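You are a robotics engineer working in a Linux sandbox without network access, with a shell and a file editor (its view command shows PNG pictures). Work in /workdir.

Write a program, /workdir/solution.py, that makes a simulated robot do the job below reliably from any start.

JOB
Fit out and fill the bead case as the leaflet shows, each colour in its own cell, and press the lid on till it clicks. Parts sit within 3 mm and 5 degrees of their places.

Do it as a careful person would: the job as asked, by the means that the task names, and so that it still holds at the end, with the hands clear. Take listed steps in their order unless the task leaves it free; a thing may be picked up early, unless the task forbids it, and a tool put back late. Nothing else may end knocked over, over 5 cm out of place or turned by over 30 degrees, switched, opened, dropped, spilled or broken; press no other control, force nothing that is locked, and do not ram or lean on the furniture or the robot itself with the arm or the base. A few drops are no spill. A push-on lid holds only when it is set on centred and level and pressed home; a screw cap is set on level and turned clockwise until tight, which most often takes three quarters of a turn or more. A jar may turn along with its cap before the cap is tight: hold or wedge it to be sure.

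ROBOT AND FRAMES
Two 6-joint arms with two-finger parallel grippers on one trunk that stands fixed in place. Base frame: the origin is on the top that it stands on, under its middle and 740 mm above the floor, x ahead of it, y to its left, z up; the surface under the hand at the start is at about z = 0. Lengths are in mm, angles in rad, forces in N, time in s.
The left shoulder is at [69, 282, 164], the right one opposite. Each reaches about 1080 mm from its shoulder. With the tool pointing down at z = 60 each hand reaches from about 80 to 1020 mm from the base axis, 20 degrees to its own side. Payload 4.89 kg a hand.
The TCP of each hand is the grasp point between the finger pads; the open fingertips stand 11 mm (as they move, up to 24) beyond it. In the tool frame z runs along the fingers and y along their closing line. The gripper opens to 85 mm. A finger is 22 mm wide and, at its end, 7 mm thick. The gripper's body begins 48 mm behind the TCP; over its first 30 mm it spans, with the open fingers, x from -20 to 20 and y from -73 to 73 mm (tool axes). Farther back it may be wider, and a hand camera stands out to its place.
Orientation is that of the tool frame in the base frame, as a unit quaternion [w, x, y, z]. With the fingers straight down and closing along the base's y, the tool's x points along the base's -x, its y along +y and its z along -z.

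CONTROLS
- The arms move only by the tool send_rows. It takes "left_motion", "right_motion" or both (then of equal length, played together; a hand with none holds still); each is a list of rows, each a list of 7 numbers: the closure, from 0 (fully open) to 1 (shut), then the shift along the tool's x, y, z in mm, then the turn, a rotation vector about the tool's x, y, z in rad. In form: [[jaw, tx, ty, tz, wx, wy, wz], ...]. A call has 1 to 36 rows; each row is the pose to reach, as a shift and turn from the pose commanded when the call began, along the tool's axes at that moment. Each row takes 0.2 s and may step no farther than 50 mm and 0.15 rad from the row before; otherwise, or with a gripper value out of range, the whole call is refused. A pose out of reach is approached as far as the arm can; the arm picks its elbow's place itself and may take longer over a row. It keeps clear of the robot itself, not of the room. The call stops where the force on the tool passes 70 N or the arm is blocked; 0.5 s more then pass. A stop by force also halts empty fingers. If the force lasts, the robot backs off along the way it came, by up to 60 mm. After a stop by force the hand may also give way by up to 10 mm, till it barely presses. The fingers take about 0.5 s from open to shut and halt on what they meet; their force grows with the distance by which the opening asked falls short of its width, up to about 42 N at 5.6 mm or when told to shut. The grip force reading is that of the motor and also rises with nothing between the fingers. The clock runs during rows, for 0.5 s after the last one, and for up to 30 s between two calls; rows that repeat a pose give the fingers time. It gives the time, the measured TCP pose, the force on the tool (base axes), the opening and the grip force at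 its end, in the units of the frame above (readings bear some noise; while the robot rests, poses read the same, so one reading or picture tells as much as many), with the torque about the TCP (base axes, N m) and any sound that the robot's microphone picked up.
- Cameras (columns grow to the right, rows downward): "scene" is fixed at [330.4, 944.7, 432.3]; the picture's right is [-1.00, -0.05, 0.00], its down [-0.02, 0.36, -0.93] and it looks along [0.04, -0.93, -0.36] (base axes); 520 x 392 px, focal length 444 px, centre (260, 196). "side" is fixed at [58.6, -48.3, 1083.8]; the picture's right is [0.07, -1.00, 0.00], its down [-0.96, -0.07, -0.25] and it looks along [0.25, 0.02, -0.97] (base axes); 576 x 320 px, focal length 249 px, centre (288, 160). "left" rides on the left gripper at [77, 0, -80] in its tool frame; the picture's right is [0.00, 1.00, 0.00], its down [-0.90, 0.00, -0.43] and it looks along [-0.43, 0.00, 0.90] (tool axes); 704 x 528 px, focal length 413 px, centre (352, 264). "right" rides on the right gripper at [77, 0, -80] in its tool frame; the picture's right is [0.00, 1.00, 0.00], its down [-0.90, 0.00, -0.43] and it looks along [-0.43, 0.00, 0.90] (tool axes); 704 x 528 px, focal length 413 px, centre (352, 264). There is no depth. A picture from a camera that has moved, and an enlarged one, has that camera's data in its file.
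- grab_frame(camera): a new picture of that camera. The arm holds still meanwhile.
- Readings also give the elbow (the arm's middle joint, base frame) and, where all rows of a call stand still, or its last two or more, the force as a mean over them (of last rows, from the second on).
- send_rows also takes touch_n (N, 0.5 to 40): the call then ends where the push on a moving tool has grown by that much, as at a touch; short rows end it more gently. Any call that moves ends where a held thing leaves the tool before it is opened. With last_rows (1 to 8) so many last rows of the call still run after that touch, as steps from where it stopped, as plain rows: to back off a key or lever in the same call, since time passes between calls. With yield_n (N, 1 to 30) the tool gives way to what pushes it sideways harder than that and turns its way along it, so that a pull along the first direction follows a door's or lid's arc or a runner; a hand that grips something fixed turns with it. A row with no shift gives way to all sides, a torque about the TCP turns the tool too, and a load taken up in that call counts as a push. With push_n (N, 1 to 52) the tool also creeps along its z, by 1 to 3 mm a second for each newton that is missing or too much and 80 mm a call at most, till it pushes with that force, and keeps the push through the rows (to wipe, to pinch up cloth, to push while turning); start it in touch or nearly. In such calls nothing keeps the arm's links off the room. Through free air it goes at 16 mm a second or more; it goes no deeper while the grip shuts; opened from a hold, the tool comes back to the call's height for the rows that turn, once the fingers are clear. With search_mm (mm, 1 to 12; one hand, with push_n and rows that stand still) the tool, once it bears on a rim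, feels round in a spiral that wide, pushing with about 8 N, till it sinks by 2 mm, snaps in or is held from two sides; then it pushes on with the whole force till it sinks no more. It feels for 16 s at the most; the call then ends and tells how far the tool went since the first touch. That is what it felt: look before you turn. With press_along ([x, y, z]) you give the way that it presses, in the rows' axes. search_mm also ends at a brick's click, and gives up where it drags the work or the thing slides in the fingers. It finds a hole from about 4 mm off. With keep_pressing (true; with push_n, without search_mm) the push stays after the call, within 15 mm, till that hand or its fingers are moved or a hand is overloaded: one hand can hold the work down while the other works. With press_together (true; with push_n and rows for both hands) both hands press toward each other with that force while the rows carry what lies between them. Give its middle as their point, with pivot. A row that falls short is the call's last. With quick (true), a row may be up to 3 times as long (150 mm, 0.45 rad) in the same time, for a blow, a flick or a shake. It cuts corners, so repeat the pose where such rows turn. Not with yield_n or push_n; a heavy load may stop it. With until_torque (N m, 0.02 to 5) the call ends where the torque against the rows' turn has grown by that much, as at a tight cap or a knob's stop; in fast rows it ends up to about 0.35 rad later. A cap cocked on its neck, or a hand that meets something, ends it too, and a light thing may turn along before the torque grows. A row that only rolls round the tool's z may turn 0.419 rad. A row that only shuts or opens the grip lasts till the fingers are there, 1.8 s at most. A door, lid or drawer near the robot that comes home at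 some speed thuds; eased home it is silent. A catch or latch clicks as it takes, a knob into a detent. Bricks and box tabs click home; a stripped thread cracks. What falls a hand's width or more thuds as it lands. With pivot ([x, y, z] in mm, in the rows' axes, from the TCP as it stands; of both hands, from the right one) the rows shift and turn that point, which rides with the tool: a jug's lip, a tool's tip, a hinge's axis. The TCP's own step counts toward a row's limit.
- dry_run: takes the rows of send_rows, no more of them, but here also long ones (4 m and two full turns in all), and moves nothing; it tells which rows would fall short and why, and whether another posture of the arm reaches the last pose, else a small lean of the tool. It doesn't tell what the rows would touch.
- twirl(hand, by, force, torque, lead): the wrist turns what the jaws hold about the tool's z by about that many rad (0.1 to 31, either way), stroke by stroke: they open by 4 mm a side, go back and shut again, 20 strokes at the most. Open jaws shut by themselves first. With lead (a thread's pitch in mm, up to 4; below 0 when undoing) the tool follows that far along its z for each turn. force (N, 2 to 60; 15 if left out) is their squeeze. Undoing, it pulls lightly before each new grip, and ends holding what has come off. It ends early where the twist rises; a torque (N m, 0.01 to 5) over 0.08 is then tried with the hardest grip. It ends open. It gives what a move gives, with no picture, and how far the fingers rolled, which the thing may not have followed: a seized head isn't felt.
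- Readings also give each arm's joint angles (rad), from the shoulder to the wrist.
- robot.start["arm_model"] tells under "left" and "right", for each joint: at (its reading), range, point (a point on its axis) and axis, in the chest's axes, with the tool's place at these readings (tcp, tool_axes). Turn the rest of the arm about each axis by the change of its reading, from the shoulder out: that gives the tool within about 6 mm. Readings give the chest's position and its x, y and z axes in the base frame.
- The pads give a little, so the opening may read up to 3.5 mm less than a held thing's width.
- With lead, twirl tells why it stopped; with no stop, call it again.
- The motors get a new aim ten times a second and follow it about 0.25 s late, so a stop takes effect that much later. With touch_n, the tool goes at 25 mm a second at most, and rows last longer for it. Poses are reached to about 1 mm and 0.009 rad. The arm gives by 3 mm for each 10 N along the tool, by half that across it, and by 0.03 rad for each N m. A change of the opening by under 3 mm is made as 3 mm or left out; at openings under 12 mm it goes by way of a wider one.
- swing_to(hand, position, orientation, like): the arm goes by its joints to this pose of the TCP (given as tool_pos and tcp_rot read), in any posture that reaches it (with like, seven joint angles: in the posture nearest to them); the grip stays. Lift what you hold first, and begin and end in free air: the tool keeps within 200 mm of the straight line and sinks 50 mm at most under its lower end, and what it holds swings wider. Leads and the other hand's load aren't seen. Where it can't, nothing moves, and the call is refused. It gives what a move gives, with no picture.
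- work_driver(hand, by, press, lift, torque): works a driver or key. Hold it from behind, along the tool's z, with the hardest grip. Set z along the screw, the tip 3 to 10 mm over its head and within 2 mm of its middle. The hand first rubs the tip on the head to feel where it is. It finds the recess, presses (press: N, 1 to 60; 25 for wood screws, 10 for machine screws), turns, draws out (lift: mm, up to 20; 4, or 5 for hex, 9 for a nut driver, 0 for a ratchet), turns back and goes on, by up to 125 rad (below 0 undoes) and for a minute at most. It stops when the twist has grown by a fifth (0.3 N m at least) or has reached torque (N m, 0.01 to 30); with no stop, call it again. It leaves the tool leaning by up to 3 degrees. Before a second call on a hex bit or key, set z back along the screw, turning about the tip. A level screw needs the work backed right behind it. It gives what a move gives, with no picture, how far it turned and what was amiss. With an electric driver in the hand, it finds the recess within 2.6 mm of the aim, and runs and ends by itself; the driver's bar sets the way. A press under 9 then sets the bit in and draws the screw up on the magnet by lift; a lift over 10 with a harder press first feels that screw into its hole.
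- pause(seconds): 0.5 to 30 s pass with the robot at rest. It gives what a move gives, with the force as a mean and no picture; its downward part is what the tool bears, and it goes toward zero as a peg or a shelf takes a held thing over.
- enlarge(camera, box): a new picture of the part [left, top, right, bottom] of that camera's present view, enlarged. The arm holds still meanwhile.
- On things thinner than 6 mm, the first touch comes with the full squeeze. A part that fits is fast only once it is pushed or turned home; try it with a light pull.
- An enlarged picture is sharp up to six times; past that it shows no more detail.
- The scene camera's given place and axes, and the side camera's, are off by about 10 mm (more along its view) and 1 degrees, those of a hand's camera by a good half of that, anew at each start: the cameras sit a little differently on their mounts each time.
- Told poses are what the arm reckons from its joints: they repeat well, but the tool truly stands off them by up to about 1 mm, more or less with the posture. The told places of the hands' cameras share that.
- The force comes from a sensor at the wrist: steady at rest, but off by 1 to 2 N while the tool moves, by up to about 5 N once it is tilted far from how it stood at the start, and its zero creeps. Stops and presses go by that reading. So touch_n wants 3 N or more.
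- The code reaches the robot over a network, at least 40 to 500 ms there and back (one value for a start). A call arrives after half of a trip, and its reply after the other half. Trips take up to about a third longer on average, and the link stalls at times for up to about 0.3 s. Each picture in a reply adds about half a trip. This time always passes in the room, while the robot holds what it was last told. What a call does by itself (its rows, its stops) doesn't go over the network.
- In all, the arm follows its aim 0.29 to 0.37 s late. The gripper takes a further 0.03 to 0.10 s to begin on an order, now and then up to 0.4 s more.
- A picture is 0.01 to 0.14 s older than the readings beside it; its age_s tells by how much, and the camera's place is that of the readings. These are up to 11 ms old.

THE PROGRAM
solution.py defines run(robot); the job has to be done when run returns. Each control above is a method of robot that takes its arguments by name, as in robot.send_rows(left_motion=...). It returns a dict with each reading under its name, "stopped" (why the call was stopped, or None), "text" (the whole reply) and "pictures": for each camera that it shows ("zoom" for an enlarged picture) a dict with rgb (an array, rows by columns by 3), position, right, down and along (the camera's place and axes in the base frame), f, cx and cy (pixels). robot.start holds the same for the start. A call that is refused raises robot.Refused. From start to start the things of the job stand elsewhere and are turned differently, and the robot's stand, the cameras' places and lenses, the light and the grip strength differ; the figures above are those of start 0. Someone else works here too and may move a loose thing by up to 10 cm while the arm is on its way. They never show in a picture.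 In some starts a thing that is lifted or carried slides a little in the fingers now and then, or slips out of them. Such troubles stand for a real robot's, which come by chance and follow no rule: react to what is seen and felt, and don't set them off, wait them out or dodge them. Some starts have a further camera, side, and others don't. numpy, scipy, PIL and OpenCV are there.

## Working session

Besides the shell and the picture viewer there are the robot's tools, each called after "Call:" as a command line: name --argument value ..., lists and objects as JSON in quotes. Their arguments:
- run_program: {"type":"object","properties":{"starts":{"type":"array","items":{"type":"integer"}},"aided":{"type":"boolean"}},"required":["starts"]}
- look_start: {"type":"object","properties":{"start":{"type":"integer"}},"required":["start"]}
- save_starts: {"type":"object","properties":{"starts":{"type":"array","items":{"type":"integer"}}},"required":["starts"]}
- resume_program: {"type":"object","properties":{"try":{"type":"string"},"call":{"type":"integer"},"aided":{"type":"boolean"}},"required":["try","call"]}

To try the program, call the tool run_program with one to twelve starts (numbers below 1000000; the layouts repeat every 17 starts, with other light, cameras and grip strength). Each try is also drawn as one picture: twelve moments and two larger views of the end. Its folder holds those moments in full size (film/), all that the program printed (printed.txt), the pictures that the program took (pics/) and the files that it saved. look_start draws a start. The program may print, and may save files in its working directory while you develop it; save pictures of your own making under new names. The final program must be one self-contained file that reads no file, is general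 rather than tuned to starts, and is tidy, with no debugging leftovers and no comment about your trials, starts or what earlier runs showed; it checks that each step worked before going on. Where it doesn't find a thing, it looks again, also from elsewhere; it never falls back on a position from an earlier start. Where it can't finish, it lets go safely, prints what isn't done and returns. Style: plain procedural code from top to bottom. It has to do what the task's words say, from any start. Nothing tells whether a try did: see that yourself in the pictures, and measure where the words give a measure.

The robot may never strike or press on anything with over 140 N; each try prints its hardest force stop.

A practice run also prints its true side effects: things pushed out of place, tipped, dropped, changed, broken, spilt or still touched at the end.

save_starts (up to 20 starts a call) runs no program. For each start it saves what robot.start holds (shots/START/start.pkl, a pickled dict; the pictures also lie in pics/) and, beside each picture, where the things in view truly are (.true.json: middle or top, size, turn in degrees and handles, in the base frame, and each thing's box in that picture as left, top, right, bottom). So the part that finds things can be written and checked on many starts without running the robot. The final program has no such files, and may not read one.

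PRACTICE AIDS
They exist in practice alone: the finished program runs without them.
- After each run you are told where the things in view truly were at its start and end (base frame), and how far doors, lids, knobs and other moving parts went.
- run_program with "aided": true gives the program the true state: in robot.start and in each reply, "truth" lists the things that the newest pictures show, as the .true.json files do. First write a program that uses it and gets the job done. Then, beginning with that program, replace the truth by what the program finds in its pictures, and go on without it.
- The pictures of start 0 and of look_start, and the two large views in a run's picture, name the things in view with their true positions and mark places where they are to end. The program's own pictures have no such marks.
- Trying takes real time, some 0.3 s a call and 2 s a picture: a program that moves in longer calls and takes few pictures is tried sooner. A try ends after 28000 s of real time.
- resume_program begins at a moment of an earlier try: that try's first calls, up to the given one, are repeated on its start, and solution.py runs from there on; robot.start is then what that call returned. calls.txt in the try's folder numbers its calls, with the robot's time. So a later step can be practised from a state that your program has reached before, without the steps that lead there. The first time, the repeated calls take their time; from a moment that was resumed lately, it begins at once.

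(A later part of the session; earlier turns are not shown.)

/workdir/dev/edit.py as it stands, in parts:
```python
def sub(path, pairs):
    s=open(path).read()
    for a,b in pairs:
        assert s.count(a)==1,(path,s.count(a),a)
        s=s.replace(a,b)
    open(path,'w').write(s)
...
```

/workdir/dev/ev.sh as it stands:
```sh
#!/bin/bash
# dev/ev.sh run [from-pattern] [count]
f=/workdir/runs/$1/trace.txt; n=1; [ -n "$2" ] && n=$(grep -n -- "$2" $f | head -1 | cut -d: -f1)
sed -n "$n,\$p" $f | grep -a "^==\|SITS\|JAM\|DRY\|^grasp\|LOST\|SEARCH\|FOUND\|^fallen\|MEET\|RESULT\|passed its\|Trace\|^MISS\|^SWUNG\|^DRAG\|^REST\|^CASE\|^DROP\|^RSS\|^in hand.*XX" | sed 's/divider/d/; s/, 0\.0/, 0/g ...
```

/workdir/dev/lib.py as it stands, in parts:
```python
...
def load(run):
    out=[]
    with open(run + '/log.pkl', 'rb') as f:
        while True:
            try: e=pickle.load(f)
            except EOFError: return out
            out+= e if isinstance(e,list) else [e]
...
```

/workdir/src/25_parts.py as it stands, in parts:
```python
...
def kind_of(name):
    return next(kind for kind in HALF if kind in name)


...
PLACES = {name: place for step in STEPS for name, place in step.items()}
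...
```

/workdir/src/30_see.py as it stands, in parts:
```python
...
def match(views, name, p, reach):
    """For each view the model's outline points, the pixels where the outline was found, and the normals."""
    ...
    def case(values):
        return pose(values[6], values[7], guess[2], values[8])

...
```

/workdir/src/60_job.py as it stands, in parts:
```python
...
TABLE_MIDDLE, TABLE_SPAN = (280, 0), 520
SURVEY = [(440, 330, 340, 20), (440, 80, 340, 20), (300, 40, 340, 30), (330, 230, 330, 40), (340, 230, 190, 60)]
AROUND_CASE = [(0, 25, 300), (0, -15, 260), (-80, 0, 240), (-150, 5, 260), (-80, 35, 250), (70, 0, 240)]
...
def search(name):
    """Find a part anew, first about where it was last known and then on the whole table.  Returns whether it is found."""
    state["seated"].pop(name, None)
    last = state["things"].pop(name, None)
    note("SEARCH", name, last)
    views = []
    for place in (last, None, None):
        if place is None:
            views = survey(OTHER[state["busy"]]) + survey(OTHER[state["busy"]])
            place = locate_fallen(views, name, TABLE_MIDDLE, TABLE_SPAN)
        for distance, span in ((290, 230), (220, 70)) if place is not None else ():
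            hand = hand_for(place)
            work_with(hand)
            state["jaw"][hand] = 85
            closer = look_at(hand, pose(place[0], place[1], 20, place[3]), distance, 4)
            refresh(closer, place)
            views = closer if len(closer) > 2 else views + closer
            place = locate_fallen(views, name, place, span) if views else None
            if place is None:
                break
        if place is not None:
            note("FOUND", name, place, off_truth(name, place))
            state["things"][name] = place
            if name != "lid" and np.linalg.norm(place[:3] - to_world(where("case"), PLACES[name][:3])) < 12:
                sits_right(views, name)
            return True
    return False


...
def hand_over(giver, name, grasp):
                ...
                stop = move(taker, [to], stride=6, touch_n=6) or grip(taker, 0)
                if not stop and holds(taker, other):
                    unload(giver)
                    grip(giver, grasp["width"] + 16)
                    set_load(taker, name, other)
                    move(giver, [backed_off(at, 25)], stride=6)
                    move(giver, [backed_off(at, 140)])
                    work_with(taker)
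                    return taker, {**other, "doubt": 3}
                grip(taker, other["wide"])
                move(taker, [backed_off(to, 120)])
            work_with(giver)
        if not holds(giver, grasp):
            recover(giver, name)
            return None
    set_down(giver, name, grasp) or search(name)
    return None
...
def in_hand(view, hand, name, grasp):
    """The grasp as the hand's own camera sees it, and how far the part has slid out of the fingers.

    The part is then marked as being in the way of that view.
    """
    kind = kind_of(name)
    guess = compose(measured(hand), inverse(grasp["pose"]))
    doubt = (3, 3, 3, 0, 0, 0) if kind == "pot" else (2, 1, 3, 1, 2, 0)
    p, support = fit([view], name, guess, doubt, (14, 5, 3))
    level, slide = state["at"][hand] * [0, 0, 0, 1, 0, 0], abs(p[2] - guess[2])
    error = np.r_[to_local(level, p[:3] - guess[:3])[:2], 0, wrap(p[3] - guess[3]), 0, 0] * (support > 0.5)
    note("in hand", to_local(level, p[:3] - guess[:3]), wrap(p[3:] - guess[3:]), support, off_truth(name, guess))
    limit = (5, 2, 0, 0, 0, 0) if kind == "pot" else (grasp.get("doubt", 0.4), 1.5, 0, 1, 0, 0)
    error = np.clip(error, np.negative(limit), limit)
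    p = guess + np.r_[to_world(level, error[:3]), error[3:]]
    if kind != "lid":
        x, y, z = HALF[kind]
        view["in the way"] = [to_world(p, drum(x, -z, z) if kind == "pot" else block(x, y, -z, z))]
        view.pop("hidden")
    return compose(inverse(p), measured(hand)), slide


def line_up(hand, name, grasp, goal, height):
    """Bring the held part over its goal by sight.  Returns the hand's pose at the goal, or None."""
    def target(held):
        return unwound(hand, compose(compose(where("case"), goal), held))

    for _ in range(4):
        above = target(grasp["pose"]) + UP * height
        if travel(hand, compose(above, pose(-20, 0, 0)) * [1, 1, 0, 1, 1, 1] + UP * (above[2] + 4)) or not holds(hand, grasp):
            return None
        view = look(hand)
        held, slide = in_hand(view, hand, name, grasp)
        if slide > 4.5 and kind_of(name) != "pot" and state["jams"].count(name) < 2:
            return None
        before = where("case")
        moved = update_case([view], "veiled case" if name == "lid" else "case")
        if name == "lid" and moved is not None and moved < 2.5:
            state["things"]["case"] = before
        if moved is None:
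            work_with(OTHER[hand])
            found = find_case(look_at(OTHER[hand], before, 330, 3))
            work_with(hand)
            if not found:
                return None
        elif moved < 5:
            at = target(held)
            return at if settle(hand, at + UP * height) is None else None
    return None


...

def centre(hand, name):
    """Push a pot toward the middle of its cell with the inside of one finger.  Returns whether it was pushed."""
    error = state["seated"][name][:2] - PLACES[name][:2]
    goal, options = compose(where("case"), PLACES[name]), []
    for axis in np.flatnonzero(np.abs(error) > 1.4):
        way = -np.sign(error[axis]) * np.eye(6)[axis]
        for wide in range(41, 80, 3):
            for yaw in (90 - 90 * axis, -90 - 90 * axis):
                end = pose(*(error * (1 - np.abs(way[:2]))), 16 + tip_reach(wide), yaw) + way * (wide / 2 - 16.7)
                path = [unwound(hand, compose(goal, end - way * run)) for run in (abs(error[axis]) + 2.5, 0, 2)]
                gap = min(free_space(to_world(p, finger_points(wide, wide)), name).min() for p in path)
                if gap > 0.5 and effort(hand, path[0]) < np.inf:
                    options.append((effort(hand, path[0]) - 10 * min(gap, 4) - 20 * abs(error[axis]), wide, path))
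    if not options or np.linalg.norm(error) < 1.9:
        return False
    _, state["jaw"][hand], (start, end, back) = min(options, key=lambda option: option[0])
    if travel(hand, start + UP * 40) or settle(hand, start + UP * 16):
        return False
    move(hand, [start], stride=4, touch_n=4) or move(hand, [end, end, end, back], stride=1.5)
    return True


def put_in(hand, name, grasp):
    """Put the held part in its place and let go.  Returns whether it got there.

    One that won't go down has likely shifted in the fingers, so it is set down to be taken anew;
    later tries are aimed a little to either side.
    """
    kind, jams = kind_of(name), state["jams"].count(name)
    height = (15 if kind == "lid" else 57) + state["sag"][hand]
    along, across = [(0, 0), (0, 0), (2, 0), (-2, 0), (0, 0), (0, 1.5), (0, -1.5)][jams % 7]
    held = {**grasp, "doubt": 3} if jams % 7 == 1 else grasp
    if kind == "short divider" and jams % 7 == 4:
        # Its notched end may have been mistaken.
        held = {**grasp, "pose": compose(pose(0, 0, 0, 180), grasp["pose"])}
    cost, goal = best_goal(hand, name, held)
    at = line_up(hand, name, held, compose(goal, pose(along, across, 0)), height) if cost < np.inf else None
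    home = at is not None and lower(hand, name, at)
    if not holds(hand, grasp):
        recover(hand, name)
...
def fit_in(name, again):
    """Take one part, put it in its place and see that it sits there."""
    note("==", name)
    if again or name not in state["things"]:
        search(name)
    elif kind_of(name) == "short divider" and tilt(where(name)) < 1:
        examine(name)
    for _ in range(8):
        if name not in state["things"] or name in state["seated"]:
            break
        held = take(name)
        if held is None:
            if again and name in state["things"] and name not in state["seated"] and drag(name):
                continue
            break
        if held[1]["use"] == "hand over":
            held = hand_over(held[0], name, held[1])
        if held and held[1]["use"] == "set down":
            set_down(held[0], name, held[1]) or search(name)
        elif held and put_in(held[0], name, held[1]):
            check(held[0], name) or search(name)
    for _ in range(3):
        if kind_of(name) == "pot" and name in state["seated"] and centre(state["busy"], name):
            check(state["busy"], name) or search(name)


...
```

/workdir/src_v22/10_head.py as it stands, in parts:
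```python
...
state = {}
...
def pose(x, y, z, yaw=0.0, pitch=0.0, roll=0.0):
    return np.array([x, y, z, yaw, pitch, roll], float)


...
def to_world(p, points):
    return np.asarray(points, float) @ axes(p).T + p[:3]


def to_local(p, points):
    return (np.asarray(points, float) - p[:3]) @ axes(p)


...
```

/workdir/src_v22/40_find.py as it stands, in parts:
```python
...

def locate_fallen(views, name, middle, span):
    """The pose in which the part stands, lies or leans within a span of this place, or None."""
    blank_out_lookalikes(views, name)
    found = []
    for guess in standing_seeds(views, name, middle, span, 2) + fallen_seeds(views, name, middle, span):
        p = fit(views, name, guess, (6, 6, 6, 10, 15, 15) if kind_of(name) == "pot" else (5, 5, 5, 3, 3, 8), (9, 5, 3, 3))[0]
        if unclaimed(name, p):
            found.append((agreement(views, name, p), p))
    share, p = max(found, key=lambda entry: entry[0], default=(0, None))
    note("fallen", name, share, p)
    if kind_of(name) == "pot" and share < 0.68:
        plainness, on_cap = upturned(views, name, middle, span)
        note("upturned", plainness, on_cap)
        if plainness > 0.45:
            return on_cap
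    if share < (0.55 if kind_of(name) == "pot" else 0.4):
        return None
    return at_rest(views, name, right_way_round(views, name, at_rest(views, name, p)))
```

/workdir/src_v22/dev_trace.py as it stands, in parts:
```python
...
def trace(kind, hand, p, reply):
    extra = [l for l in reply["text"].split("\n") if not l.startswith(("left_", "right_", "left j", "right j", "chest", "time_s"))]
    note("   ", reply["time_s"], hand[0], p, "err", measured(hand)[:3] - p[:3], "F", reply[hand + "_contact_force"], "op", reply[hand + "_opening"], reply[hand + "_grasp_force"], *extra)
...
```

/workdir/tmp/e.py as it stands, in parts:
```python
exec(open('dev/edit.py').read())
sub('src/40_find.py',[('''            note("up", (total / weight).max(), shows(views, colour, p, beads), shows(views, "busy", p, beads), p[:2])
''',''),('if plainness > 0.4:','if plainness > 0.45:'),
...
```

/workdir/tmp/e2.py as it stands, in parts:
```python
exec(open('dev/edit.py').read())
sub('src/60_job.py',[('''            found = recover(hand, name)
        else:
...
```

```bash
cd /workdir && cat > tmp/ih.py <<'E'
import re,glob,numpy as np
np.set_printoptions(suppress=True,precision=2,linewidth=170)
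from collections import defaultdict
S=defaultdict(list)
for r in sorted(glob.glob('runs/019*')+glob.glob('runs/02*')):
    try: lines=open(r+'/trace.txt',errors='ignore').read().split('\n')
    except: continue
    name=None; how=''
    for i,l in enumerate(lines):
        if l.startswith('=='): name=l[3:]
        if l.startswith('grasp'): how='g'; gy=eval(l[l.index('['):])[3]
        if l.startswith('SWUNG'): how='h'
        if l.startswith('part '+str(name)): pass
        m=re.match(r'in hand (\[.*?\]) (\[.*?\]) ([\d.]+) \| true (\[.*?\]) yaw (\S+) tilt (\d+)',l)
        if m and 'pot' not in name:
            e,a,s,t,y,tl=[eval(x) for x in m.groups()]
            nxt=next((x for x in lines[i:i+40] if x.startswith(('lowered','JAM','lid touch','SITS'))),'')
            S[name.rstrip(' 123'),how].append((r[5:],e,a,s,t,tl,nxt[:22]))
for k,v in S.items():
    ok=[x for x in v if x[5]<2 and abs(x[4][2])<2]
    z=np.array([x[1][2] for x in ok]); print(k,len(v),len(ok),'z',np.percentile(z,[0,5,50,95,100]),'pitch',np.percentile([x[2][1] for x in ok],[0,5,50,95,100]))
    for x in v:
        if x not in ok: print('     slid',*x)
for x in S['long divider','g']: print(x[0],x[1][0],x[4][0],x[1][2],x[6],end=' | ')
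E
python tmp/ih.py | cut -c1-3500
```

```text
('long divider', 'g') 57 48 z [-5.   -4.22 -0.05  1.86  2.3 ] pitch [-2.3  -1.62 -0.2   0.56  1.6 ]
     slid 019_start26 [0.1, 0.9, -0.8] [0.1, -0.6, 0.0] 0.9 [0.9, 0.1, -2.0] 1 lowered 1.96
     slid 021_start19 [0.3, -0.8, 7.3] [-0.0, 5.4, 0.0] 0.75 [-2.3, -0.6, -0.7] 15 lowered 24.46
     slid 021_start19 [-0.4, -1.2, 3.9] [-0.4, 3.5, 0.0] 0.6 [-2.4, -0.6, -0.4] 16 lowered 24.16
     slid 021_start19 [0.1, -1.1, 4.4] [-0.3, 3.7, 0.0] 0.62 [-2.0, -0.5, -0.4] 16 lowered 24.57
     slid 021_start19 [-0.1, -0.9, 4.2] [-0.3, 3.2, 0.0] 0.62 [-2.1, -0.6, -1.1] 16 lowered 24.36
     slid 021_start19 [0.1, -1.2, 5.1] [-0.4, 3.7, 0.0] 0.66 [-2.4, -0.7, -0.5] 16 lowered 24.56
     slid 021_start29 [1.5, 1.3, -0.2] [0.2, -0.5, 0.0] 0.98 [-0.9, -0.2, -3.5] 2 lowered 3.16
     slid 022_start31 [-0.9, -0.8, -4.9] [0.2, 2.0, 0.0] 0.79 [-0.3, -0.2, -12.1] 0 JAM long divider 1 Tru
     slid 023_start37 [-0.3, -0.5, -1.4] [0.1, -0.0, 0.0] 0.88 [1.2, 0.6, -7.0] 1 lowered 6.57
('short divider', 'g') 86 61 z [-3.3 -2.8 -0.3  1.4  1.9] pitch [-2.7 -1.8 -0.5  2.   2.3]
     slid 019_start22 [2.5, 1.4, 0.5] [0.0, -0.2, 0.0] 0.89 [-3.7, -0.4, 0.5] 2 lowered 0.27
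     slid 019_start23 [-2.5, 1.1, -3.5] [-0.2, -1.2, 0.0] 0.53 [0.7, 0.6, -3.4] 4 lowered 1.27
     slid 021_start29 [0.3, -0.4, -1.0] [0.2, -0.4, 0.0] 0.37 [-2.2, 1.0, -11.8] 3 lowered 26.57
     slid 021_start29 [0.0, 0.0, 0.0] [0.0, 0.0, 0.0] 0.0 [-3.2, -0.3, -13.3] 4 lowered 26.57
     slid 021_start29 [1.9, -0.1, -1.3] [0.2, -0.1, 0.0] 0.0 [-1.9, 0.6, -11.7] 1 lowered 11.97
     slid 021_start29 [-0.5, -0.2, -1.3] [0.7, -0.5, 0.0] 0.52 [-2.1, 0.3, -12.0] 1 lowered 11.97
     slid 021_start29 [1.5, -0.2, -1.1] [0.1, -0.0, 0.0] 0.0 [-2.5, 0.3, -12.5] 1 lowered 26.47
     slid 021_start29 [0.3, 0.3, -0.6] [-0.1, 0.7, 0.0] 0.5 [1.8, -0.3, -11.5] 1 lowered 42.17
     slid 021_start29 [0.0, 0.0, 0.0] [0.0, 0.0, 0.0] 0.0 [-3.3, -0.7, -13.7] 5 lowered 25.97
     slid 021_start29 [0.0, 0.0, 0.0] [0.0, 0.0, 0.0] 0.0 [-2.9, -0.0, -13.6] 5 lowered 25.97
     slid 021_start29 [0.0, 0.0, 0.0] [0.0, 0.0, 0.0] 0.0 [-2.5, -0.5, -10.6] 0 lowered 25.77
     slid 021_start29 [1.7, 0.2, -1.8] [-0.1, -3.0, 0.0] 0.42 [3.2, -0.2, -8.2] 12 lowered 44.16
     slid 021_start29 [2.5, -0.3, -1.1] [-0.2, -2.8, 0.0] 0.3 [3.2, 0.2, -8.5] 15 lowered 42.56
     slid 021_start29 [0.1, -0.2, -5.0] [0.3, -1.0, 0.0] 0.43 [4.2, -0.3, -9.4] 17 lowered 41.46
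     slid 021_start29 [0.1, -0.3, -5.1] [0.1, -1.2, 0.0] 0.29 [4.7, -0.4, -10.0] 20 lowered 37.96
     slid 021_start29 [-1.2, 0.4, -6.2] [-0.0, 1.3, 0.0] 0.65 [-5.0, 0.0, -11.1] 24 
     slid 021_start29 [0.1, 0.5, -5.9] [-0.2, 1.1, 0.0] 0.45 [-6.6, -0.3, -13.7] 28 
     slid 021_start29 [0.1, 0.3, -6.0] [0.1, 1.0, 0.0] 0.56 [-7.2, -0.3, -15.3] 30 JAM short divider 3 Tr
     slid 021_start29 [0.1, 0.3, -5.9] [0.0, 1.0, 0.0] 0.52 [-6.9, 0.2, -14.7] 30 JAM short divider 3 Tr
     slid 021_start29 [0.7, 0.1, -4.7] [0.4, -1.5, 0.0] 0.5 [7.0, -0.1, -15.5] 30 lowered 32.66
     slid 021_start29 [0.7, -0.1, -2.3] [-0.1, -3.0, 0.0] 0.66 [2.1, -0.4, -6.2] 9 lowered 2.85
     slid 021_start29 [0.5, -0.7, -1.7] [0.0, -3.4, 0.0] 0.64 [1.9, -0.4, -6.1] 9 lowered 2.85
     slid 021_start31 [0.5, -0.6, -3.4] [0.3, 0.3, 0.0] 0.79 [-0.3, -0.2, -1.1] 3 lowered 0.76
     slid 023_start35 [-1.3, 0.9, -2.9] [0.2, -0.9, 0.0] 0.91 [-0.1, 0.7, -3.6] 3 lowered 1.56
     slid 023_start37 [0.3, -1.1, -2.6] [0.4, 1.4, 0.0] 0.85 [-1.6, 0.5, -3.0] 4 lowered 1.37
('clip box', 'g') 18 18 z [-3.2  -3.2  -2.3  -0.53  1.  ] pitch [-1.   -0.83  0.3   0.8   0.8 ]
('lid', 'g') 20 19 z [-2.8  -2.71 -1.5  -0.9  -0.9 ] pitch [-4.2  -4.02 -3.5  -0.56  1.6 ]
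     slid 023_start37 [1.5, 1.8, -8.3] [0.4, -2.3, 0.0] 0.61 [1.4, 0.3, -6.1] 0 JAM lid True
('long divider', 'h') 4 4 z [-2.5  -2.23  0.1   1.92  2.1 ] pitch [-0.8  -0.73 -0.3   0.38  0.5 ]
('short divider', 'h') 6 5 z [-2.4  -2.02 -0.4   0.14  0.2 ] pitch [-1.1  -1.02 -0.7   1.86  2.4 ]
     slid 022_start27 [-0.4, 1.1, -1.7] [-0.0, -0.4, 0.0] 0.88 [-1.9, 0.0, -4.4] 3 lowered 2.96
('clip box', 'h') 1 1 z [-1.4 -1.4 -1.4 -1.4 -1.4] pitch [1.5 1.5 1.5 1.5 1.5]
019_start22 -1.3 2.2 -0.2 lowered -0.04 | 019_start22 -0.4 1.7 1.4 lowered 0.17 | 019_start23 -1.5 -0.5 0.8 lowered -0.23 | 019_start23 0.0 -0.3 2.3 lowered 0.47 | 019_start24 -2.2 0.4 -0.3 lowered 0.06 | 019_start24 -0.4 -1.5 -0.7 lowered 0.26 | 019_start25 -1.1 1.5 0.1 lowered 0.16 | 019_start25 -0.0 0.1 -0.9 lowered 0.37 | 019_start26 0.1 0.9 -0.8 lowered 1.96 | 019_start26 -1.2 2.0 2.0 lowered -0.53 | 020_start17 -0.6 1.5 -0.6 lowered 4.67 | 020_start17 0.4 0.9 0.6 lowered -0.64 | 020_start18 -0.1 -0.6 -0.3 lowered -0.33 | 020_start18 0.3 -1.5 -0.4 lowered 0.06 | 020_start20 0.3 -0.0 -0.4 lowered -0.44 | 020_start20 -0.3 0.1 -0.4 lowered -0.44 | 020_start21 0.8 1.3 0.7 lowered 0.07 | 020_start21 -0.3 0.7 1.8 lowered 0.26 | 021_start19 -0.1 -1.7 -0.7 lowered 24.36 | 021_start19 0.3 -2.3 7.3 lowered 24.46 | 021_start19 -0.4 -2.4 3.9 lowered 24.16 | 021_start19 0.1 -2.0 4.4 lowered 24.57 | 021_start19 -0.1 -2.1 4.2 lowered 24.36 | 021_start19 0.1 -2.4 5.1 lowered 24.56 | 021_start19 -0.2 -1.5 -0.2 lowered 0.37 | 021_start27 1.0 -1.8 -0.5 lowered -0.13 | 021_start28 -0.8 0.7 0.6 lowered 0.27 | 021_start29 1.5 -0.9 -0.2 lowered 3.16 | 021_start29 -0.5 -1.1 1.9 lowered 0.96 | 021_start30 0.4 0.3 -0.5 lowered -0.83 | 021_start30 -0.5 0.8 1.4 lowered 0.06 | 021_start31 0.3 0.1 -0.1 lowered 0.16 | 021_start31 0.8 -0.7 0.2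 lowered -1.33 | 021_start32 2.0 -1.8 1.2 lowered 0.28 | 022_start19 0.5 -1.4 -1.0 lowered 0.36 | 022_start27 1.2 -1.4 -0.4 lowered -0.34 | 022_start28 -0.1 0.0 0.0 lowered 0.27 | 022_start29 -0.0 -0.1 0.0 lowered -0.13 | 022_start31 -0.9 -0.3 -4.9 JAM long divider 1 Tru | 022_start31 2.2 -1.3 1.0 lowered -0.53 | 022_start31 -0.0 0.3 -0.1 lowered -0.23 | 022_start32 0.3 -1.5 -1.7 lowered -0.54 | 023_start34 -0.8 0.5 0.1 lowered 0.06 | 023_start34 -0.3 -0.6 0.1 lowered 0.56 | 023_start35 0.3 1.1 0.4 lowered -0.34 | 023_start35 0.2 0.4 0.7 lowered -0.24 | 023_start37 -2.0 2.6 1.6 lowered 24.76 | 023_start37 1.5 -1.0 1.5 lowered -1.04 | 023_start37 -0.3 1.2 -1.4 lowered 6.57 | 023_start38 -0.1 0.7 -0.2 lowered 0.47 | 023_start38 -0.2 1.7 0.8 lowered 0.46 | 023_start44 -0.1 0.6 -4.7 JAM long divider 1 Tru | 023_start44 0.3 1.4 -4.5 JAM long divider 1 Tru | 023_start44 -1.0 -0.0 -5.0 lowered -0.13 | 023_start44 -1.0 -0.5 -3.7 lowered -0.04 | 023_start45 -0.5 1.0 -1.7 lowered 0.06 | 023_start45 0.8 -0.1 1.1 lowered 0.57 | 
```

```bash
cd /workdir && cat > tmp/e3.py <<'E'
exec(open('dev/edit.py').read())
sub('src/60_job.py',[('SURVEY = [(440, 330, 340, 20), (440, 80, 340, 20), (300, 40, 340, 30), (330, 230, 330, 40), (340, 230, 190, 60)]',
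'SURVEY = [(400, 460, 340, 12), (440, 300, 340, 20), (440, 80, 340, 20), (300, 40, 340, 30), (330, 230, 330, 40),\n          (340, 230, 190, 60)]'),
('place = locate_fallen(views, name, TABLE_MIDDLE, TABLE_SPAN)','place = locate_fallen(views, name, TABLE_MIDDLE, TABLE_SPAN, strictness=0.5)'),
('''    limit = (5, 2, 0, 0, 0, 0) if kind == "pot" else (grasp.get("doubt", 0.4), 1.5, 0, 1, 0, 0)
    error = np.clip(error, np.negative(limit), limit)
''','''    limit = (5, 2, 0, 0, 0, 0) if kind == "pot" else (3, 1.5, 0, 1, 0, 0)
    error = np.clip(error, np.negative(limit), limit)
    if kind != "pot" and not grasp.get("unsure"):
        # Along a long part this view is no surer than those by which it was taken.
        error[0] *= 0.4
'''),
('{**other, "doubt": 3}','{**other, "unsure": True}'),('{**grasp, "doubt": 3}','{**grasp, "unsure": True}'),
('slide > 4.5 and','slide > 6 and')])
sub('src/40_find.py',[('def locate_fallen(views, name, middle, span):','def locate_fallen(views, name, middle, span, strictness=1.0):'),
('if share < (0.55 if kind_of(name) == "pot" else 0.4):','if share < strictness * (0.55 if kind_of(name) == "pot" else 0.4):')])
E
python tmp/e3.py; dev/build.sh
```

```text
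(no output)
```

Call:
run_program --starts '[46,47,49,55,36,39]' --aided true

```text
start 46: the program ran to its end; ended at 1140 s after 730 calls; force stops 0; side effects: none; picture: runs/024_start46/film.png
truly, at the start (base frame, mm): bead case middle [332.0, 0.0, 26.0], turned -90.0 degrees; long divider middle [440.0, 230.0, 19.0], turned -112.0 degrees; long divider middle [409.0, 242.0, 19.0], turned -112.0 degrees; short divider middle [317.0, 279.0, 19.0], turned -112.0 degrees; short divider middle [348.0, 267.0, 19.0], turned -112.0 degrees; short divider middle [379.0, 254.0, 19.0], turned -112.0 degrees; bead pot middle [315.0, -222.0, 21.0], turned 11.0 degrees; bead pot middle [235.0, -140.0, 21.0], turned 131.0 degrees; bead pot middle [118.0, 203.0, 21.0], turned 93.0 degrees; bead pot middle [121.0, -262.0, 21.0], turned 121.0 degrees; bead pot middle [227.0, 258.0, 21.0], turned -75.0 degrees; bead pot middle [130.0, -199.0, 21.0], turned 86.0 degrees; bead pot middle [477.0, -73.0, 21.0], turned -93.0 degrees; bead pot middle [305.0, 140.0, 21.0], turned 36.0 degrees; clip box middle [158.0, -19.0, 20.0], turned 90.0 degrees; case lid middle [439.0, -216.0, 19.0], turned -91.0 degrees
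truly, at the end (base frame, mm): bead case middle [334.0, 0.0, 26.0], turned -90.0 degrees; long divider middle [351.0, -1.0, 19.0], turned -90.0 degrees; long divider middle [300.0, -1.0, 19.0], turned -90.0 degrees; short divider middle [348.0, -45.0, 19.0], turned 0.0 degrees; short divider middle [348.0, -1.0, 19.0], turned 0.0 degrees; short divider middle [348.0, 44.0, 19.0], turned 0.0 degrees; bead pot middle [378.0, 67.0, 25.0], turned 73.0 degrees; bead pot middle [378.0, 22.0, 25.0], turned -169.0 degrees; bead pot middle [377.0, -24.0, 25.0], turned 34.0 degrees; bead pot middle [377.0, -69.0, 25.0], turned -169.0 degrees; bead pot middle [326.0, 68.0, 25.0], turned -123.0 degrees; bead pot middle [326.0, 22.0, 25.0], turned 162.0 degrees; bead pot middle [326.0, -23.0, 25.0], turned -34.0 degrees; bead pot middle [325.0, -68.0, 25.0], turned -24.0 degrees; clip box middle [279.0, 0.0, 24.0], turned 90.0 degrees; case lid middle [334.0, 0.0, 63.0], turned -90.0 degrees
The case is filled and its lid is on.

start 47: the program ran to its end; ended at 825 s after 647 calls; force stops 0; side effects: none; picture: runs/024_start47/film.png
truly, at the start (base frame, mm): bead case middle [362.0, -39.0, 26.0], turned -92.0 degrees; long divider middle [481.0, 238.0, 19.0], turned -91.0 degrees; long divider middle [448.0, 238.0, 19.0], turned -91.0 degrees; short divider middle [349.0, 239.0, 19.0], turned -91.0 degrees; short divider middle [382.0, 239.0, 19.0], turned -91.0 degrees; short divider middle [415.0, 239.0, 19.0], turned -91.0 degrees; bead pot middle [226.0, -79.0, 21.0], turned 43.0 degrees; bead pot middle [402.0, -181.0, 21.0], turned -59.0 degrees; bead pot middle [352.0, 107.0, 21.0], turned 49.0 degrees; bead pot middle [191.0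, -247.0, 21.0], turned -8.0 degrees; bead pot middle [194.0, 254.0, 21.0], turned 115.0 degrees; bead pot middle [75.0, -113.0, 21.0], turned 43.0 degrees; bead pot middle [272.0, -232.0, 21.0], turned 134.0 degrees; bead pot middle [229.0, 314.0, 21.0], turned -7.0 degrees; clip box middle [180.0, 79.0, 20.0], turned 94.0 degrees; case lid middle [433.0, -333.0, 19.0], turned -89.0 degrees
truly, at the end (base frame, mm): bead case middle [365.0, -40.0, 26.0], turned -92.0 degrees; long divider middle [383.0, -40.0, 19.0], turned -92.0 degrees; long divider middle [332.0, -38.0, 19.0], turned -92.0 degrees; short divider middle [378.0, -85.0, 19.0], turned -2.0 degrees; short divider middle [379.0, -40.0, 19.0], turned -2.0 degrees; short divider middle [380.0, 5.0, 19.0], turned -2.0 degrees; bead pot middle [411.0, 27.0, 25.0], turned 100.0 degrees; bead pot middle [410.0, -19.0, 25.0], turned 1.0 degrees; bead pot middle [409.0, -64.0, 25.0], turned 105.0 degrees; bead pot middle [406.0, -109.0, 25.0], turned 55.0 degrees; bead pot middle [359.0, 27.0, 25.0], turned 54.0 degrees; bead pot middle [358.0, -17.0, 25.0], turned 101.0 degrees; bead pot middle [358.0, -62.0, 25.0], turned -168.0 degrees; bead pot middle [355.0, -108.0, 25.0], turned -68.0 degrees; clip box middle [311.0, -40.0, 24.0], turned 89.0 degrees; case lid middle [366.0, -40.0, 63.0], turned -92.0 degrees
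The case is filled and its lid is on.

start 49: the program ran to its end; ended at 1011 s after 684 calls; force stops 0; side effects: none; picture: runs/024_start49/film.png
truly, at the start (base frame, mm): bead case middle [337.0, -12.0, 26.0], turned -91.0 degrees; long divider middle [442.0, 212.0, 19.0], turned -80.0 degrees; long divider middle [409.0, 207.0, 19.0], turned -80.0 degrees; short divider middle [312.0, 189.0, 19.0], turned -80.0 degrees; short divider middle [344.0, 195.0, 19.0], turned -80.0 degrees; short divider middle [377.0, 201.0, 19.0], turned -80.0 degrees; bead pot middle [459.0, -102.0, 21.0], turned 94.0 degrees; bead pot middle [463.0, -24.0, 21.0], turned -44.0 degrees; bead pot middle [471.0, 46.0, 21.0], turned -78.0 degrees; bead pot middle [160.0, -261.0, 21.0], turned -87.0 degrees; bead pot middle [232.0, 277.0, 21.0], turned 64.0 degrees; bead pot middle [220.0, -77.0, 21.0], turned 105.0 degrees; bead pot middle [496.0, 284.0, 21.0], turned -13.0 degrees; bead pot middle [325.0, 348.0, 21.0], turned -125.0 degrees; clip box middle [192.0, 63.0, 20.0], turned -79.0 degrees; case lid middle [350.0, -291.0, 19.0], turned -103.0 degrees
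truly, at the end (base frame, mm): bead case middle [337.0, -12.0, 26.0], turned -92.0 degrees; long divider middle [355.0, -13.0, 19.0], turned -92.0 degrees; long divider middle [304.0, -12.0, 19.0], turned -92.0 degrees; short divider middle [350.0, -58.0, 19.0], turned -2.0 degrees; short divider middle [351.0, -13.0, 19.0], turned -1.0 degrees; short divider middle [353.0, 32.0, 19.0], turned -2.0 degrees; bead pot middle [381.0, 54.0, 25.0], turned 154.0 degrees; bead pot middle [380.0, 8.0, 25.0], turned 16.0 degrees; bead pot middle [380.0, -37.0, 25.0], turned -6.0 degrees; bead pot middle [380.0, -82.0, 25.0], turned -30.0 degrees; bead pot middle [331.0, 55.0, 25.0], turned 0.0 degrees; bead pot middle [330.0, 10.0, 25.0], turned 174.0 degrees; bead pot middle [328.0, -35.0, 25.0], turned -79.0 degrees; bead pot middle [326.0, -81.0, 25.0], turned 173.0 degrees; clip box middle [283.0, -10.0, 24.0], turned -92.0 degrees; case lid middle [338.0, -12.0, 63.0], turned -92.0 degrees
The case is filled and its lid is on.

start 55: the program ran to its end; ended at 824 s after 644 calls; force stops 0; side effects: none; picture: runs/024_start55/film.png
truly, at the start (base frame, mm): bead case middle [333.0, 83.0, 26.0], turned -90.0 degrees; long divider middle [464.0, 296.0, 19.0], turned -93.0 degrees; long divider middle [431.0, 297.0, 19.0], turned -93.0 degrees; short divider middle [332.0, 302.0, 19.0], turned -93.0 degrees; short divider middle [365.0, 301.0, 19.0], turned -93.0 degrees; short divider middle [398.0, 299.0, 19.0], turned -93.0 degrees; bead pot middle [137.0, -170.0, 21.0], turned 153.0 degrees; bead pot middle [175.0, -6.0, 21.0], turned 62.0 degrees; bead pot middle [213.0, 344.0, 21.0], turned 119.0 degrees; bead pot middle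 [104.0, -83.0, 21.0], turned -30.0 degrees; bead pot middle [200.0, 193.0, 21.0], turned 140.0 degrees; bead pot middle [227.0, -146.0, 21.0], turned -106.0 degrees; bead pot middle [454.0, 128.0, 21.0], turned 114.0 degrees; bead pot middle [490.0, 443.0, 21.0], turned 132.0 degrees; clip box middle [109.0, 119.0, 20.0], turned 90.0 degrees; case lid middle [408.0, -131.0, 19.0], turned -91.0 degrees
truly, at the end (base frame, mm): bead case middle [332.0, 82.0, 26.0], turned -91.0 degrees; long divider middle [349.0, 81.0, 19.0], turned -91.0 degrees; long divider middle [298.0, 82.0, 19.0], turned -91.0 degrees; short divider middle [345.0, 37.0, 19.0], turned -1.0 degrees; short divider middle [345.0, 81.0, 19.0], turned -1.0 degrees; short divider middle [346.0, 127.0, 19.0], turned -1.0 degrees; bead pot middle [376.0, 149.0, 25.0], turned -147.0 degrees; bead pot middle [376.0, 103.0, 25.0], turned 4.0 degrees; bead pot middle [375.0, 58.0, 25.0], turned 44.0 degrees; bead pot middle [373.0, 14.0, 25.0], turned 33.0 degrees; bead pot middle [326.0, 149.0, 25.0], turned 71.0 degrees; bead pot middle [324.0, 105.0, 25.0], turned -38.0 degrees; bead pot middle [324.0, 59.0, 25.0], turned 50.0 degrees; bead pot middle [322.0, 14.0, 25.0], turned 41.0 degrees; clip box middle [278.0, 84.0, 24.0], turned 89.0 degrees; case lid middle [333.0, 82.0, 63.0], turned -91.0 degrees
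The case is filled and its lid is on.

start 36: the program ran to its end; ended at 898 s after 667 calls; force stops 0; side effects: none; picture: runs/024_start36/film.png
truly, at the start (base frame, mm): bead case middle [302.0, 44.0, 26.0], turned -86.0 degrees; long divider middle [405.0, 282.0, 19.0], turned -93.0 degrees; long divider middle [372.0, 284.0, 19.0], turned -93.0 degrees; short divider middle [273.0, 288.0, 19.0], turned -93.0 degrees; short divider middle [306.0, 287.0, 19.0], turned -93.0 degrees; short divider middle [339.0, 285.0, 19.0], turned -93.0 degrees; bead pot middle [65.0, -209.0, 21.0], turned 81.0 degrees; bead pot middle [418.0, -19.0, 21.0], turned 86.0 degrees; bead pot middle [151.0, 315.0, 21.0], turned -163.0 degrees; bead pot middle [82.0, -270.0, 21.0], turned -3.0 degrees; bead pot middle [182.0, 102.0, 21.0], turned 113.0 degrees; bead pot middle [52.0, 164.0, 21.0], turned 68.0 degrees; bead pot middle [100.0, -36.0, 21.0], turned 113.0 degrees; bead pot middle [118.0, 100.0, 21.0], turned 153.0 degrees; clip box middle [174.0, 195.0, 20.0], turned -176.0 degrees; case lid middle [337.0, -186.0, 19.0], turned -98.0 degrees
truly, at the end (base frame, mm): bead case middle [301.0, 42.0, 26.0], turned -86.0 degrees; long divider middle [319.0, 43.0, 19.0], turned -86.0 degrees; long divider middle [268.0, 40.0, 19.0], turned -86.0 degrees; short divider middle [318.0, -2.0, 19.0], turned 3.0 degrees; short divider middle [315.0, 43.0, 19.0], turned 3.0 degrees; short divider middle [312.0, 87.0, 19.0], turned 4.0 degrees; bead pot middle [340.0, 113.0, 25.0], turned 148.0 degrees; bead pot middle [342.0, 68.0, 25.0], turned 31.0 degrees; bead pot middle [344.0, 22.0, 25.0], turned 109.0 degrees; bead pot middle [349.0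, -24.0, 25.0], turned 38.0 degrees; bead pot middle [290.0, 109.0, 25.0], turned 53.0 degrees; bead pot middle [292.0, 63.0, 25.0], turned 11.0 degrees; bead pot middle [295.0, 19.0, 25.0], turned 87.0 degrees; bead pot middle [298.0, -26.0, 25.0], turned 96.0 degrees; clip box middle [246.0, 39.0, 24.0], turned 93.0 degrees; case lid middle [302.0, 42.0, 63.0], turned -86.0 degrees
The case is filled and its lid is on.

start 39: the program ran to its end; ended at 857 s after 622 calls; force stops 0; side effects: none; picture: runs/024_start39/film.png
truly, at the start (base frame, mm): bead case middle [271.0, 49.0, 26.0], turned -88.0 degrees; long divider middle [397.0, 315.0, 19.0], turned -92.0 degrees; long divider middle [364.0, 316.0, 19.0], turned -92.0 degrees; short divider middle [265.0, 319.0, 19.0], turned -92.0 degrees; short divider middle [298.0, 318.0, 19.0], turned -92.0 degrees; short divider middle [331.0, 317.0, 19.0], turned -92.0 degrees; bead pot middle [78.0, -157.0, 21.0], turned -91.0 degrees; bead pot middle [336.0, -92.0, 21.0], turned -5.0 degrees; bead pot middle [150.0, 240.0, 21.0], turned 93.0 degrees; bead pot middle [143.0, -70.0, 21.0], turned 109.0 degrees; bead pot middle [269.0, -171.0, 21.0], turned -56.0 degrees; bead pot middle [398.0, 116.0, 21.0], turned -112.0 degrees; bead pot middle [473.0, 388.0, 21.0], turned 148.0 degrees; clip box middle [135.0, 60.0, 20.0], turned 112.0 degrees; case lid middle [302.0, -319.0, 19.0], turned 177.0 degrees; leaflet middle [582.0, 50.0, 133.0], turned -90.0 degrees
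truly, at the end (base frame, mm): bead case middle [274.0, 46.0, 26.0], turned -88.0 degrees; long divider middle [291.0, 47.0, 19.0], turned -88.0 degrees; long divider middle [240.0, 45.0, 19.0], turned -88.0 degrees; short divider middle [290.0, 1.0, 19.0], turned 2.0 degrees; short divider middle [288.0, 46.0, 19.0], turned 2.0 degrees; short divider middle [286.0, 91.0, 19.0], turned 2.0 degrees; bead pot middle [316.0, 114.0, 25.0], turned -32.0 degrees; bead pot middle [317.0, 70.0, 25.0], turned 58.0 degrees; bead pot middle [318.0, 24.0, 25.0], turned 36.0 degrees; bead pot middle [320.0, -21.0, 25.0], turned 170.0 degrees; bead pot middle [263.0, 114.0, 25.0], turned 14.0 degrees; bead pot middle [265.0, 69.0, 25.0], turned 18.0 degrees; bead pot middle [267.0, 22.0, 25.0], turned -167.0 degrees; bead pot middle [268.0, -22.0, 25.0], turned 76.0 degrees; clip box middle [219.0, 44.0, 24.0], turned 92.0 degrees; case lid middle [274.0, 46.0, 63.0], turned -88.0 degrees
The case is filled and its lid is on.
```

```bash
cd /workdir && cat > dev/endcheck.py <<'E'
exec(open('dev/lib.py').read())
def score(case,parts):
    """parts: list of (name,x,y) in true order"""
    best=None
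    for dy in np.arange(-.5,.51,.1):
        c=pose(case[0],case[1],26,case[2]+dy); c[:3]=to_world(c,[0,.5,0]); out={}
        for kind,x,y in parts:
            l=to_local(c,[x,y,0])[:2]; n=min((n for n in PLACES if kind_of(n)==kind),key=lambda n:np.linalg.norm(PLACES[n][:2]-l)); out[n]=l-PLACES[n][:2]
        cost=sum(np.sum(v[0]**2) for n,v in out.items() if 'short' in n)+sum((out[n][1]-np.mean([out[m][1] for m in out if 'short' in m]))**2 for n in out if 'short' in n)*.2+dy*dy
        if best is None or cost<best[0]: best=(cost,out)
    return best[1]
if __name__=='__main__':
  for r in sys.argv[1:]:
    L=load(r); t=L[-1]['truth']; t=t['things'] if isinstance(t,dict) else t
    c=[x for x in t if x['name']=='bead case'][0]
    parts=[({'bead pot':'pot','case lid':'lid'}.get(x['name'],x['name']),*x['centre'][:2]) for x in t if x['name'] in('bead pot','case lid','long divider','short divider','clip box')]
    out=score([*c['centre'][:2],c['yaw']],parts)
    print(r[5:],len(out),' '.join('%s:%.1f'%(n[:3],np.linalg.norm(v)) for n,v in out.items()))
E
python dev/endcheck.py runs/023_start3[457] runs/023_start4* runs/024*; for s in 46 47 49 55 36 39; do echo $s; dev/ev.sh 024_start$s "" 400 | grep -a "JAM\|LOST\|SEARCH\|DRY" | cut -c1-100; done
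```

```text
023_start34 15 lon:1.0 lon:1.4 sho:1.2 sho:1.0 sho:1.3 red:0.9 ora:0.5 yel:0.2 gre:2.3 tea:0.5 blu:1.0 pur:0.6 pin:1.5 cli:0.5 lid:0.5
023_start35 15 lon:0.3 lon:0.5 sho:0.6 sho:0.7 sho:1.0 red:1.0 ora:1.6 yel:0.6 gre:0.7 tea:0.7 blu:0.6 pur:0.9 pin:0.5 cli:1.3 lid:0.5
023_start37 15 lon:0.3 lon:1.1 sho:1.2 sho:0.8 sho:0.9 red:2.9 ora:1.4 yel:1.6 gre:1.0 tea:0.9 blu:1.3 pur:0.7 pin:1.6 cli:0.7 lid:0.5
023_start44 15 lon:0.7 lon:0.6 sho:0.8 sho:0.6 sho:1.2 red:0.5 ora:0.4 yel:1.2 gre:0.9 tea:1.6 blu:0.8 pur:1.1 pin:0.4 cli:1.4 lid:0.5
023_start45 15 lon:0.6 lon:0.6 sho:0.2 sho:0.5 sho:0.3 red:0.5 ora:1.5 yel:0.5 gre:1.0 tea:1.1 blu:0.8 pur:0.3 pin:1.5 cli:2.0 lid:0.5
024_start36 15 lon:0.7 lon:0.6 sho:0.4 sho:0.4 sho:0.9 red:0.6 ora:1.0 yel:1.7 gre:1.4 tea:1.5 blu:1.0 pur:0.5 pin:0.5 cli:1.2 lid:0.5
024_start39 15 lon:0.6 lon:0.4 sho:1.1 sho:0.6 sho:0.4 red:1.3 ora:0.5 yel:0.9 gre:0.9 tea:1.1 blu:0.8 pur:1.3 pin:0.2 cli:1.0 lid:0.5
024_start46 15 lon:1.0 lon:1.2 sho:0.6 sho:1.0 sho:0.9 red:0.6 ora:0.6 yel:1.3 gre:1.1 tea:0.4 blu:0.6 pur:0.6 pin:0.7 cli:0.9 lid:0.5
024_start47 15 lon:0.8 lon:1.2 sho:0.8 sho:0.6 sho:0.4 red:1.0 ora:1.1 yel:1.4 gre:0.4 tea:0.9 blu:0.5 pur:1.6 pin:0.6 cli:1.5 lid:0.5
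024_start49 15 lon:0.7 lon:1.4 sho:1.2 sho:0.6 sho:0.8 red:1.9 ora:1.4 yel:1.0 gre:2.4 tea:1.1 blu:0.8 pur:0.8 pin:1.7 cli:0.1 lid:0.5
024_start55 15 lon:0.8 lon:0.7 sho:0.3 sho:1.0 sho:0.5 red:0.5 ora:0.8 yel:0.8 gre:1.2 tea:1.2 blu:0.5 pur:0.8 pin:0.9 cli:1.1 lid:0.5
46
LOST short d 3 [310.1, 257.4, 117.4, -111.3, 0, -0.2]
SEARCH short d 3 [318.4, 278.8, 93.6, -111.3, 0, -0.2]
SEARCH short d 3 [294.7, 283.9, 1.5, -111.4, 0, 90.0]
SEARCH short d 3 [309.2, 321.1, 1.5, -111.4, 0, 90.0]
47
49
SEARCH orange pot [465.1, -24.4, 21.0, 0.9, 0, 0]
LOST lid [341.1, -99.0, 127.0, 86.1, -0.1, 0.1]
SEARCH lid [341.1, -99.0, 100.0, 86.1, -0.1, 0.1]
55
36
SEARCH green pot [82.2, -268.9, 21.0, -0.1, 0, 0]
39
```

```bash
cd /workdir && grep -a "SITS red" runs/023_start37/trace.txt; grep -a "SITS green" runs/023_start34/trace.txt runs/024_start49/trace.txt -h;  W=150 dev/ev.sh 024_start46 "== short divider 3" 14; cat > tmp/ps.py <<'E'
import re,glob,numpy as np
np.set_printoptions(suppress=True,precision=2,linewidth=170)
from collections import defaultdict
S=defaultdict(list);N=defaultdict(list)
for r in sorted(glob.glob('runs/019*')+glob.glob('runs/02*')):
    try: lines=open(r+'/trace.txt',errors='ignore').read().split('\n')
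    except: continue
    last={};cnt=defaultdict(int)
    for l in lines:
        m=re.match(r'SITS (\w+) pot (\[.*?\]) ([\d.]+) \| true (\[.*?\])',l)
        if m: last[m[1]]=(eval(m[2])[:2],eval(m[4])[:2],r); cnt[m[1]]+=1
    for k,v in last.items(): S[k].append(v); N[k].append(cnt[k])
for k,v in S.items():
    e=np.array([x[0] for x in v]); t=np.array([x[1] for x in v]); n=np.linalg.norm(t,axis=1)
    print(k,len(v),'est',e.mean(0),e.std(0),'true',t.mean(0),t.std(0),'diff sd',(e-t).std(0),'max',np.sort(n)[-3:],'checks',np.mean(N[k]).round(1))
E
python tmp/ps.py
```

```text
SITS red pot [1.2, -3.7, 0.0, -0.0, -0.0, 0.0] 0.89 | true [1.4, -4.1, 0.0] yaw 59.0 tilt 0
SITS red pot [1.3, 1.4, 0.4, -0.0, -0.0, 0.0] 0.94 | true [1.7, 2.0, 0.0] yaw 57.0 tilt 0
SITS green pot [0.2, -4.3, -0.3, -0.0, -0.0, 0.0] 0.83 | true [1.3, -4.3, 0.0] yaw -34.0 tilt 0
SITS green pot [0.0, 0.6, -0.9, 0.0, -0.0, 0.0] 0.72 | true [1.3, 0.7, 0.0] yaw -34.0 tilt 0
SITS green pot [-0.5, -4.6, -0.3, -0.0, -0.0, 0.0] 0.8 | true [0.6, -5.1, 0.0] yaw 63.0 tilt 0
SITS green pot [-0.4, 1.7, -0.5, -0.0, -0.0, 0.0] 0.7 | true [0.5, 0.9, 0.0] yaw 62.0 tilt 0
== short d 3
grasp short d 3 left put in 24 [310.9, 257.3, 42.8, -111.6, 0, 0]
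LOST short d 3 [310.1, 257.4, 117.4, -111.3, 0, -0.2]
SEARCH short d 3 [318.4, 278.8, 93.6, -111.3, 0, -0.2]
fallen short d 3 0.97 [294.2, 283.9, 2.1, 68.7, 0, 89.3]
fallen short d 3 0.91 [294.6, 283.8, 1.9, 68.6, -0.1, 91.7]
FOUND short d 3 [294.7, 283.9, 1.5, -111.4, 0, 90.0] | true [1.4, -1.2, 0.5] yaw 0.4 tilt 90
== short d 3
SEARCH short d 3 [294.7, 283.9, 1.5, -111.4, 0, 90.0]
fallen short d 3 0.98 [294.3, 283.8, 2.0, 68.6, 0, -88.1]
fallen short d 3 0.91 [294.6, 283.7, 2.1, 68.6, -0.2, 91.8]
FOUND short d 3 [294.6, 283.8, 1.5, -111.4, 0, 90.0] | true [1.4, -1.2, 0.5] yaw 0.4 tilt 90
DRAG short d 3 left [294.6, 283.8, 26.3, -21.4, 0, 0] [309.2, 321.1, 26.3, -21.4, 0, 0]
SEARCH short d 3 [309.2, 321.1, 1.5, -111.4, 0, 90.0]
red 19 est [ 0.12 -0.33] [0.67 1.  ] true [0.1  0.11] [0.65 1.3 ] diff sd [0.51 0.55] max [2.5  2.62 2.62] checks 1.9
orange 20 est [ 0.13 -0.66] [0.59 0.95] true [ 0.14 -0.26] [0.77 1.07] diff sd [0.67 0.46] max [1.77 1.88 2.78] checks 2.1
yellow 20 est [ 0.12 -0.48] [0.79 0.82] true [ 0.06 -0.04] [0.81 0.87] diff sd [0.5 0.4] max [1.87 1.88 2.41] checks 2.2
green 19 est [-0.37 -0.45] [0.76 1.  ] true [ 0.34 -0.14] [0.92 0.99] diff sd [0.6  0.52] max [1.58 1.8  2.88] checks 2.5
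teal 19 est [0.07 0.09] [0.6  0.41] true [-0.16  0.36] [0.68 0.58] diff sd [0.35 0.44] max [1.36 1.64 1.64] checks 1.0
blue 19 est [0.38 0.05] [0.39 0.38] true [0.17 0.24] [0.62 0.61] diff sd [0.48 0.42] max [1.2  1.36 1.39] checks 1.0
purple 20 est [0.11 0.17] [0.43 0.36] true [0.18 0.37] [0.5  0.52] diff sd [0.46 0.36] max [1.22 1.24 1.52] checks 1.0
pink 16 est [-0.3   0.03] [0.42 0.41] true [0.18 0.1 ] [0.58 0.67] diff sd [0.48 0.55] max [1.3  1.4  1.72] checks 1.0
```

```bash
cd /workdir && cat > tmp/e4.py <<'E'
exec(open('dev/edit.py').read())
sub('src/60_job.py',[('''def centre(hand, name):
    """Push a pot toward the middle of its cell with the inside of one finger.  Returns whether it was pushed."""''',
'''def centre(hand, name, beyond):
    """Push a pot with the inside of one finger to this far beyond the middle of its cell.  Returns whether it was pushed."""'''),
('way * (wide / 2 - 16.7)','way * (wide / 2 - 16.7 + beyond)'),
('(abs(error[axis]) + 2.5, 0, 2)','(abs(error[axis]) + beyond + 2.5, 0, 2)'),
('np.abs(error) > 1.4','np.abs(error) > 1.2'),
('np.linalg.norm(error) < 1.9','np.linalg.norm(error) < 1.8'),
('''    for _ in range(3):
        if kind_of(name) == "pot" and name in state["seated"] and centre(state["busy"], name):''',
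'''    for beyond in (-0.4, 0.3, 1.0):
        if kind_of(name) == "pot" and name in state["seated"] and centre(state["busy"], name, beyond):''')])
E
python tmp/e4.py; dev/build.sh src/lab_drop.py
```

```text
(no output)
```

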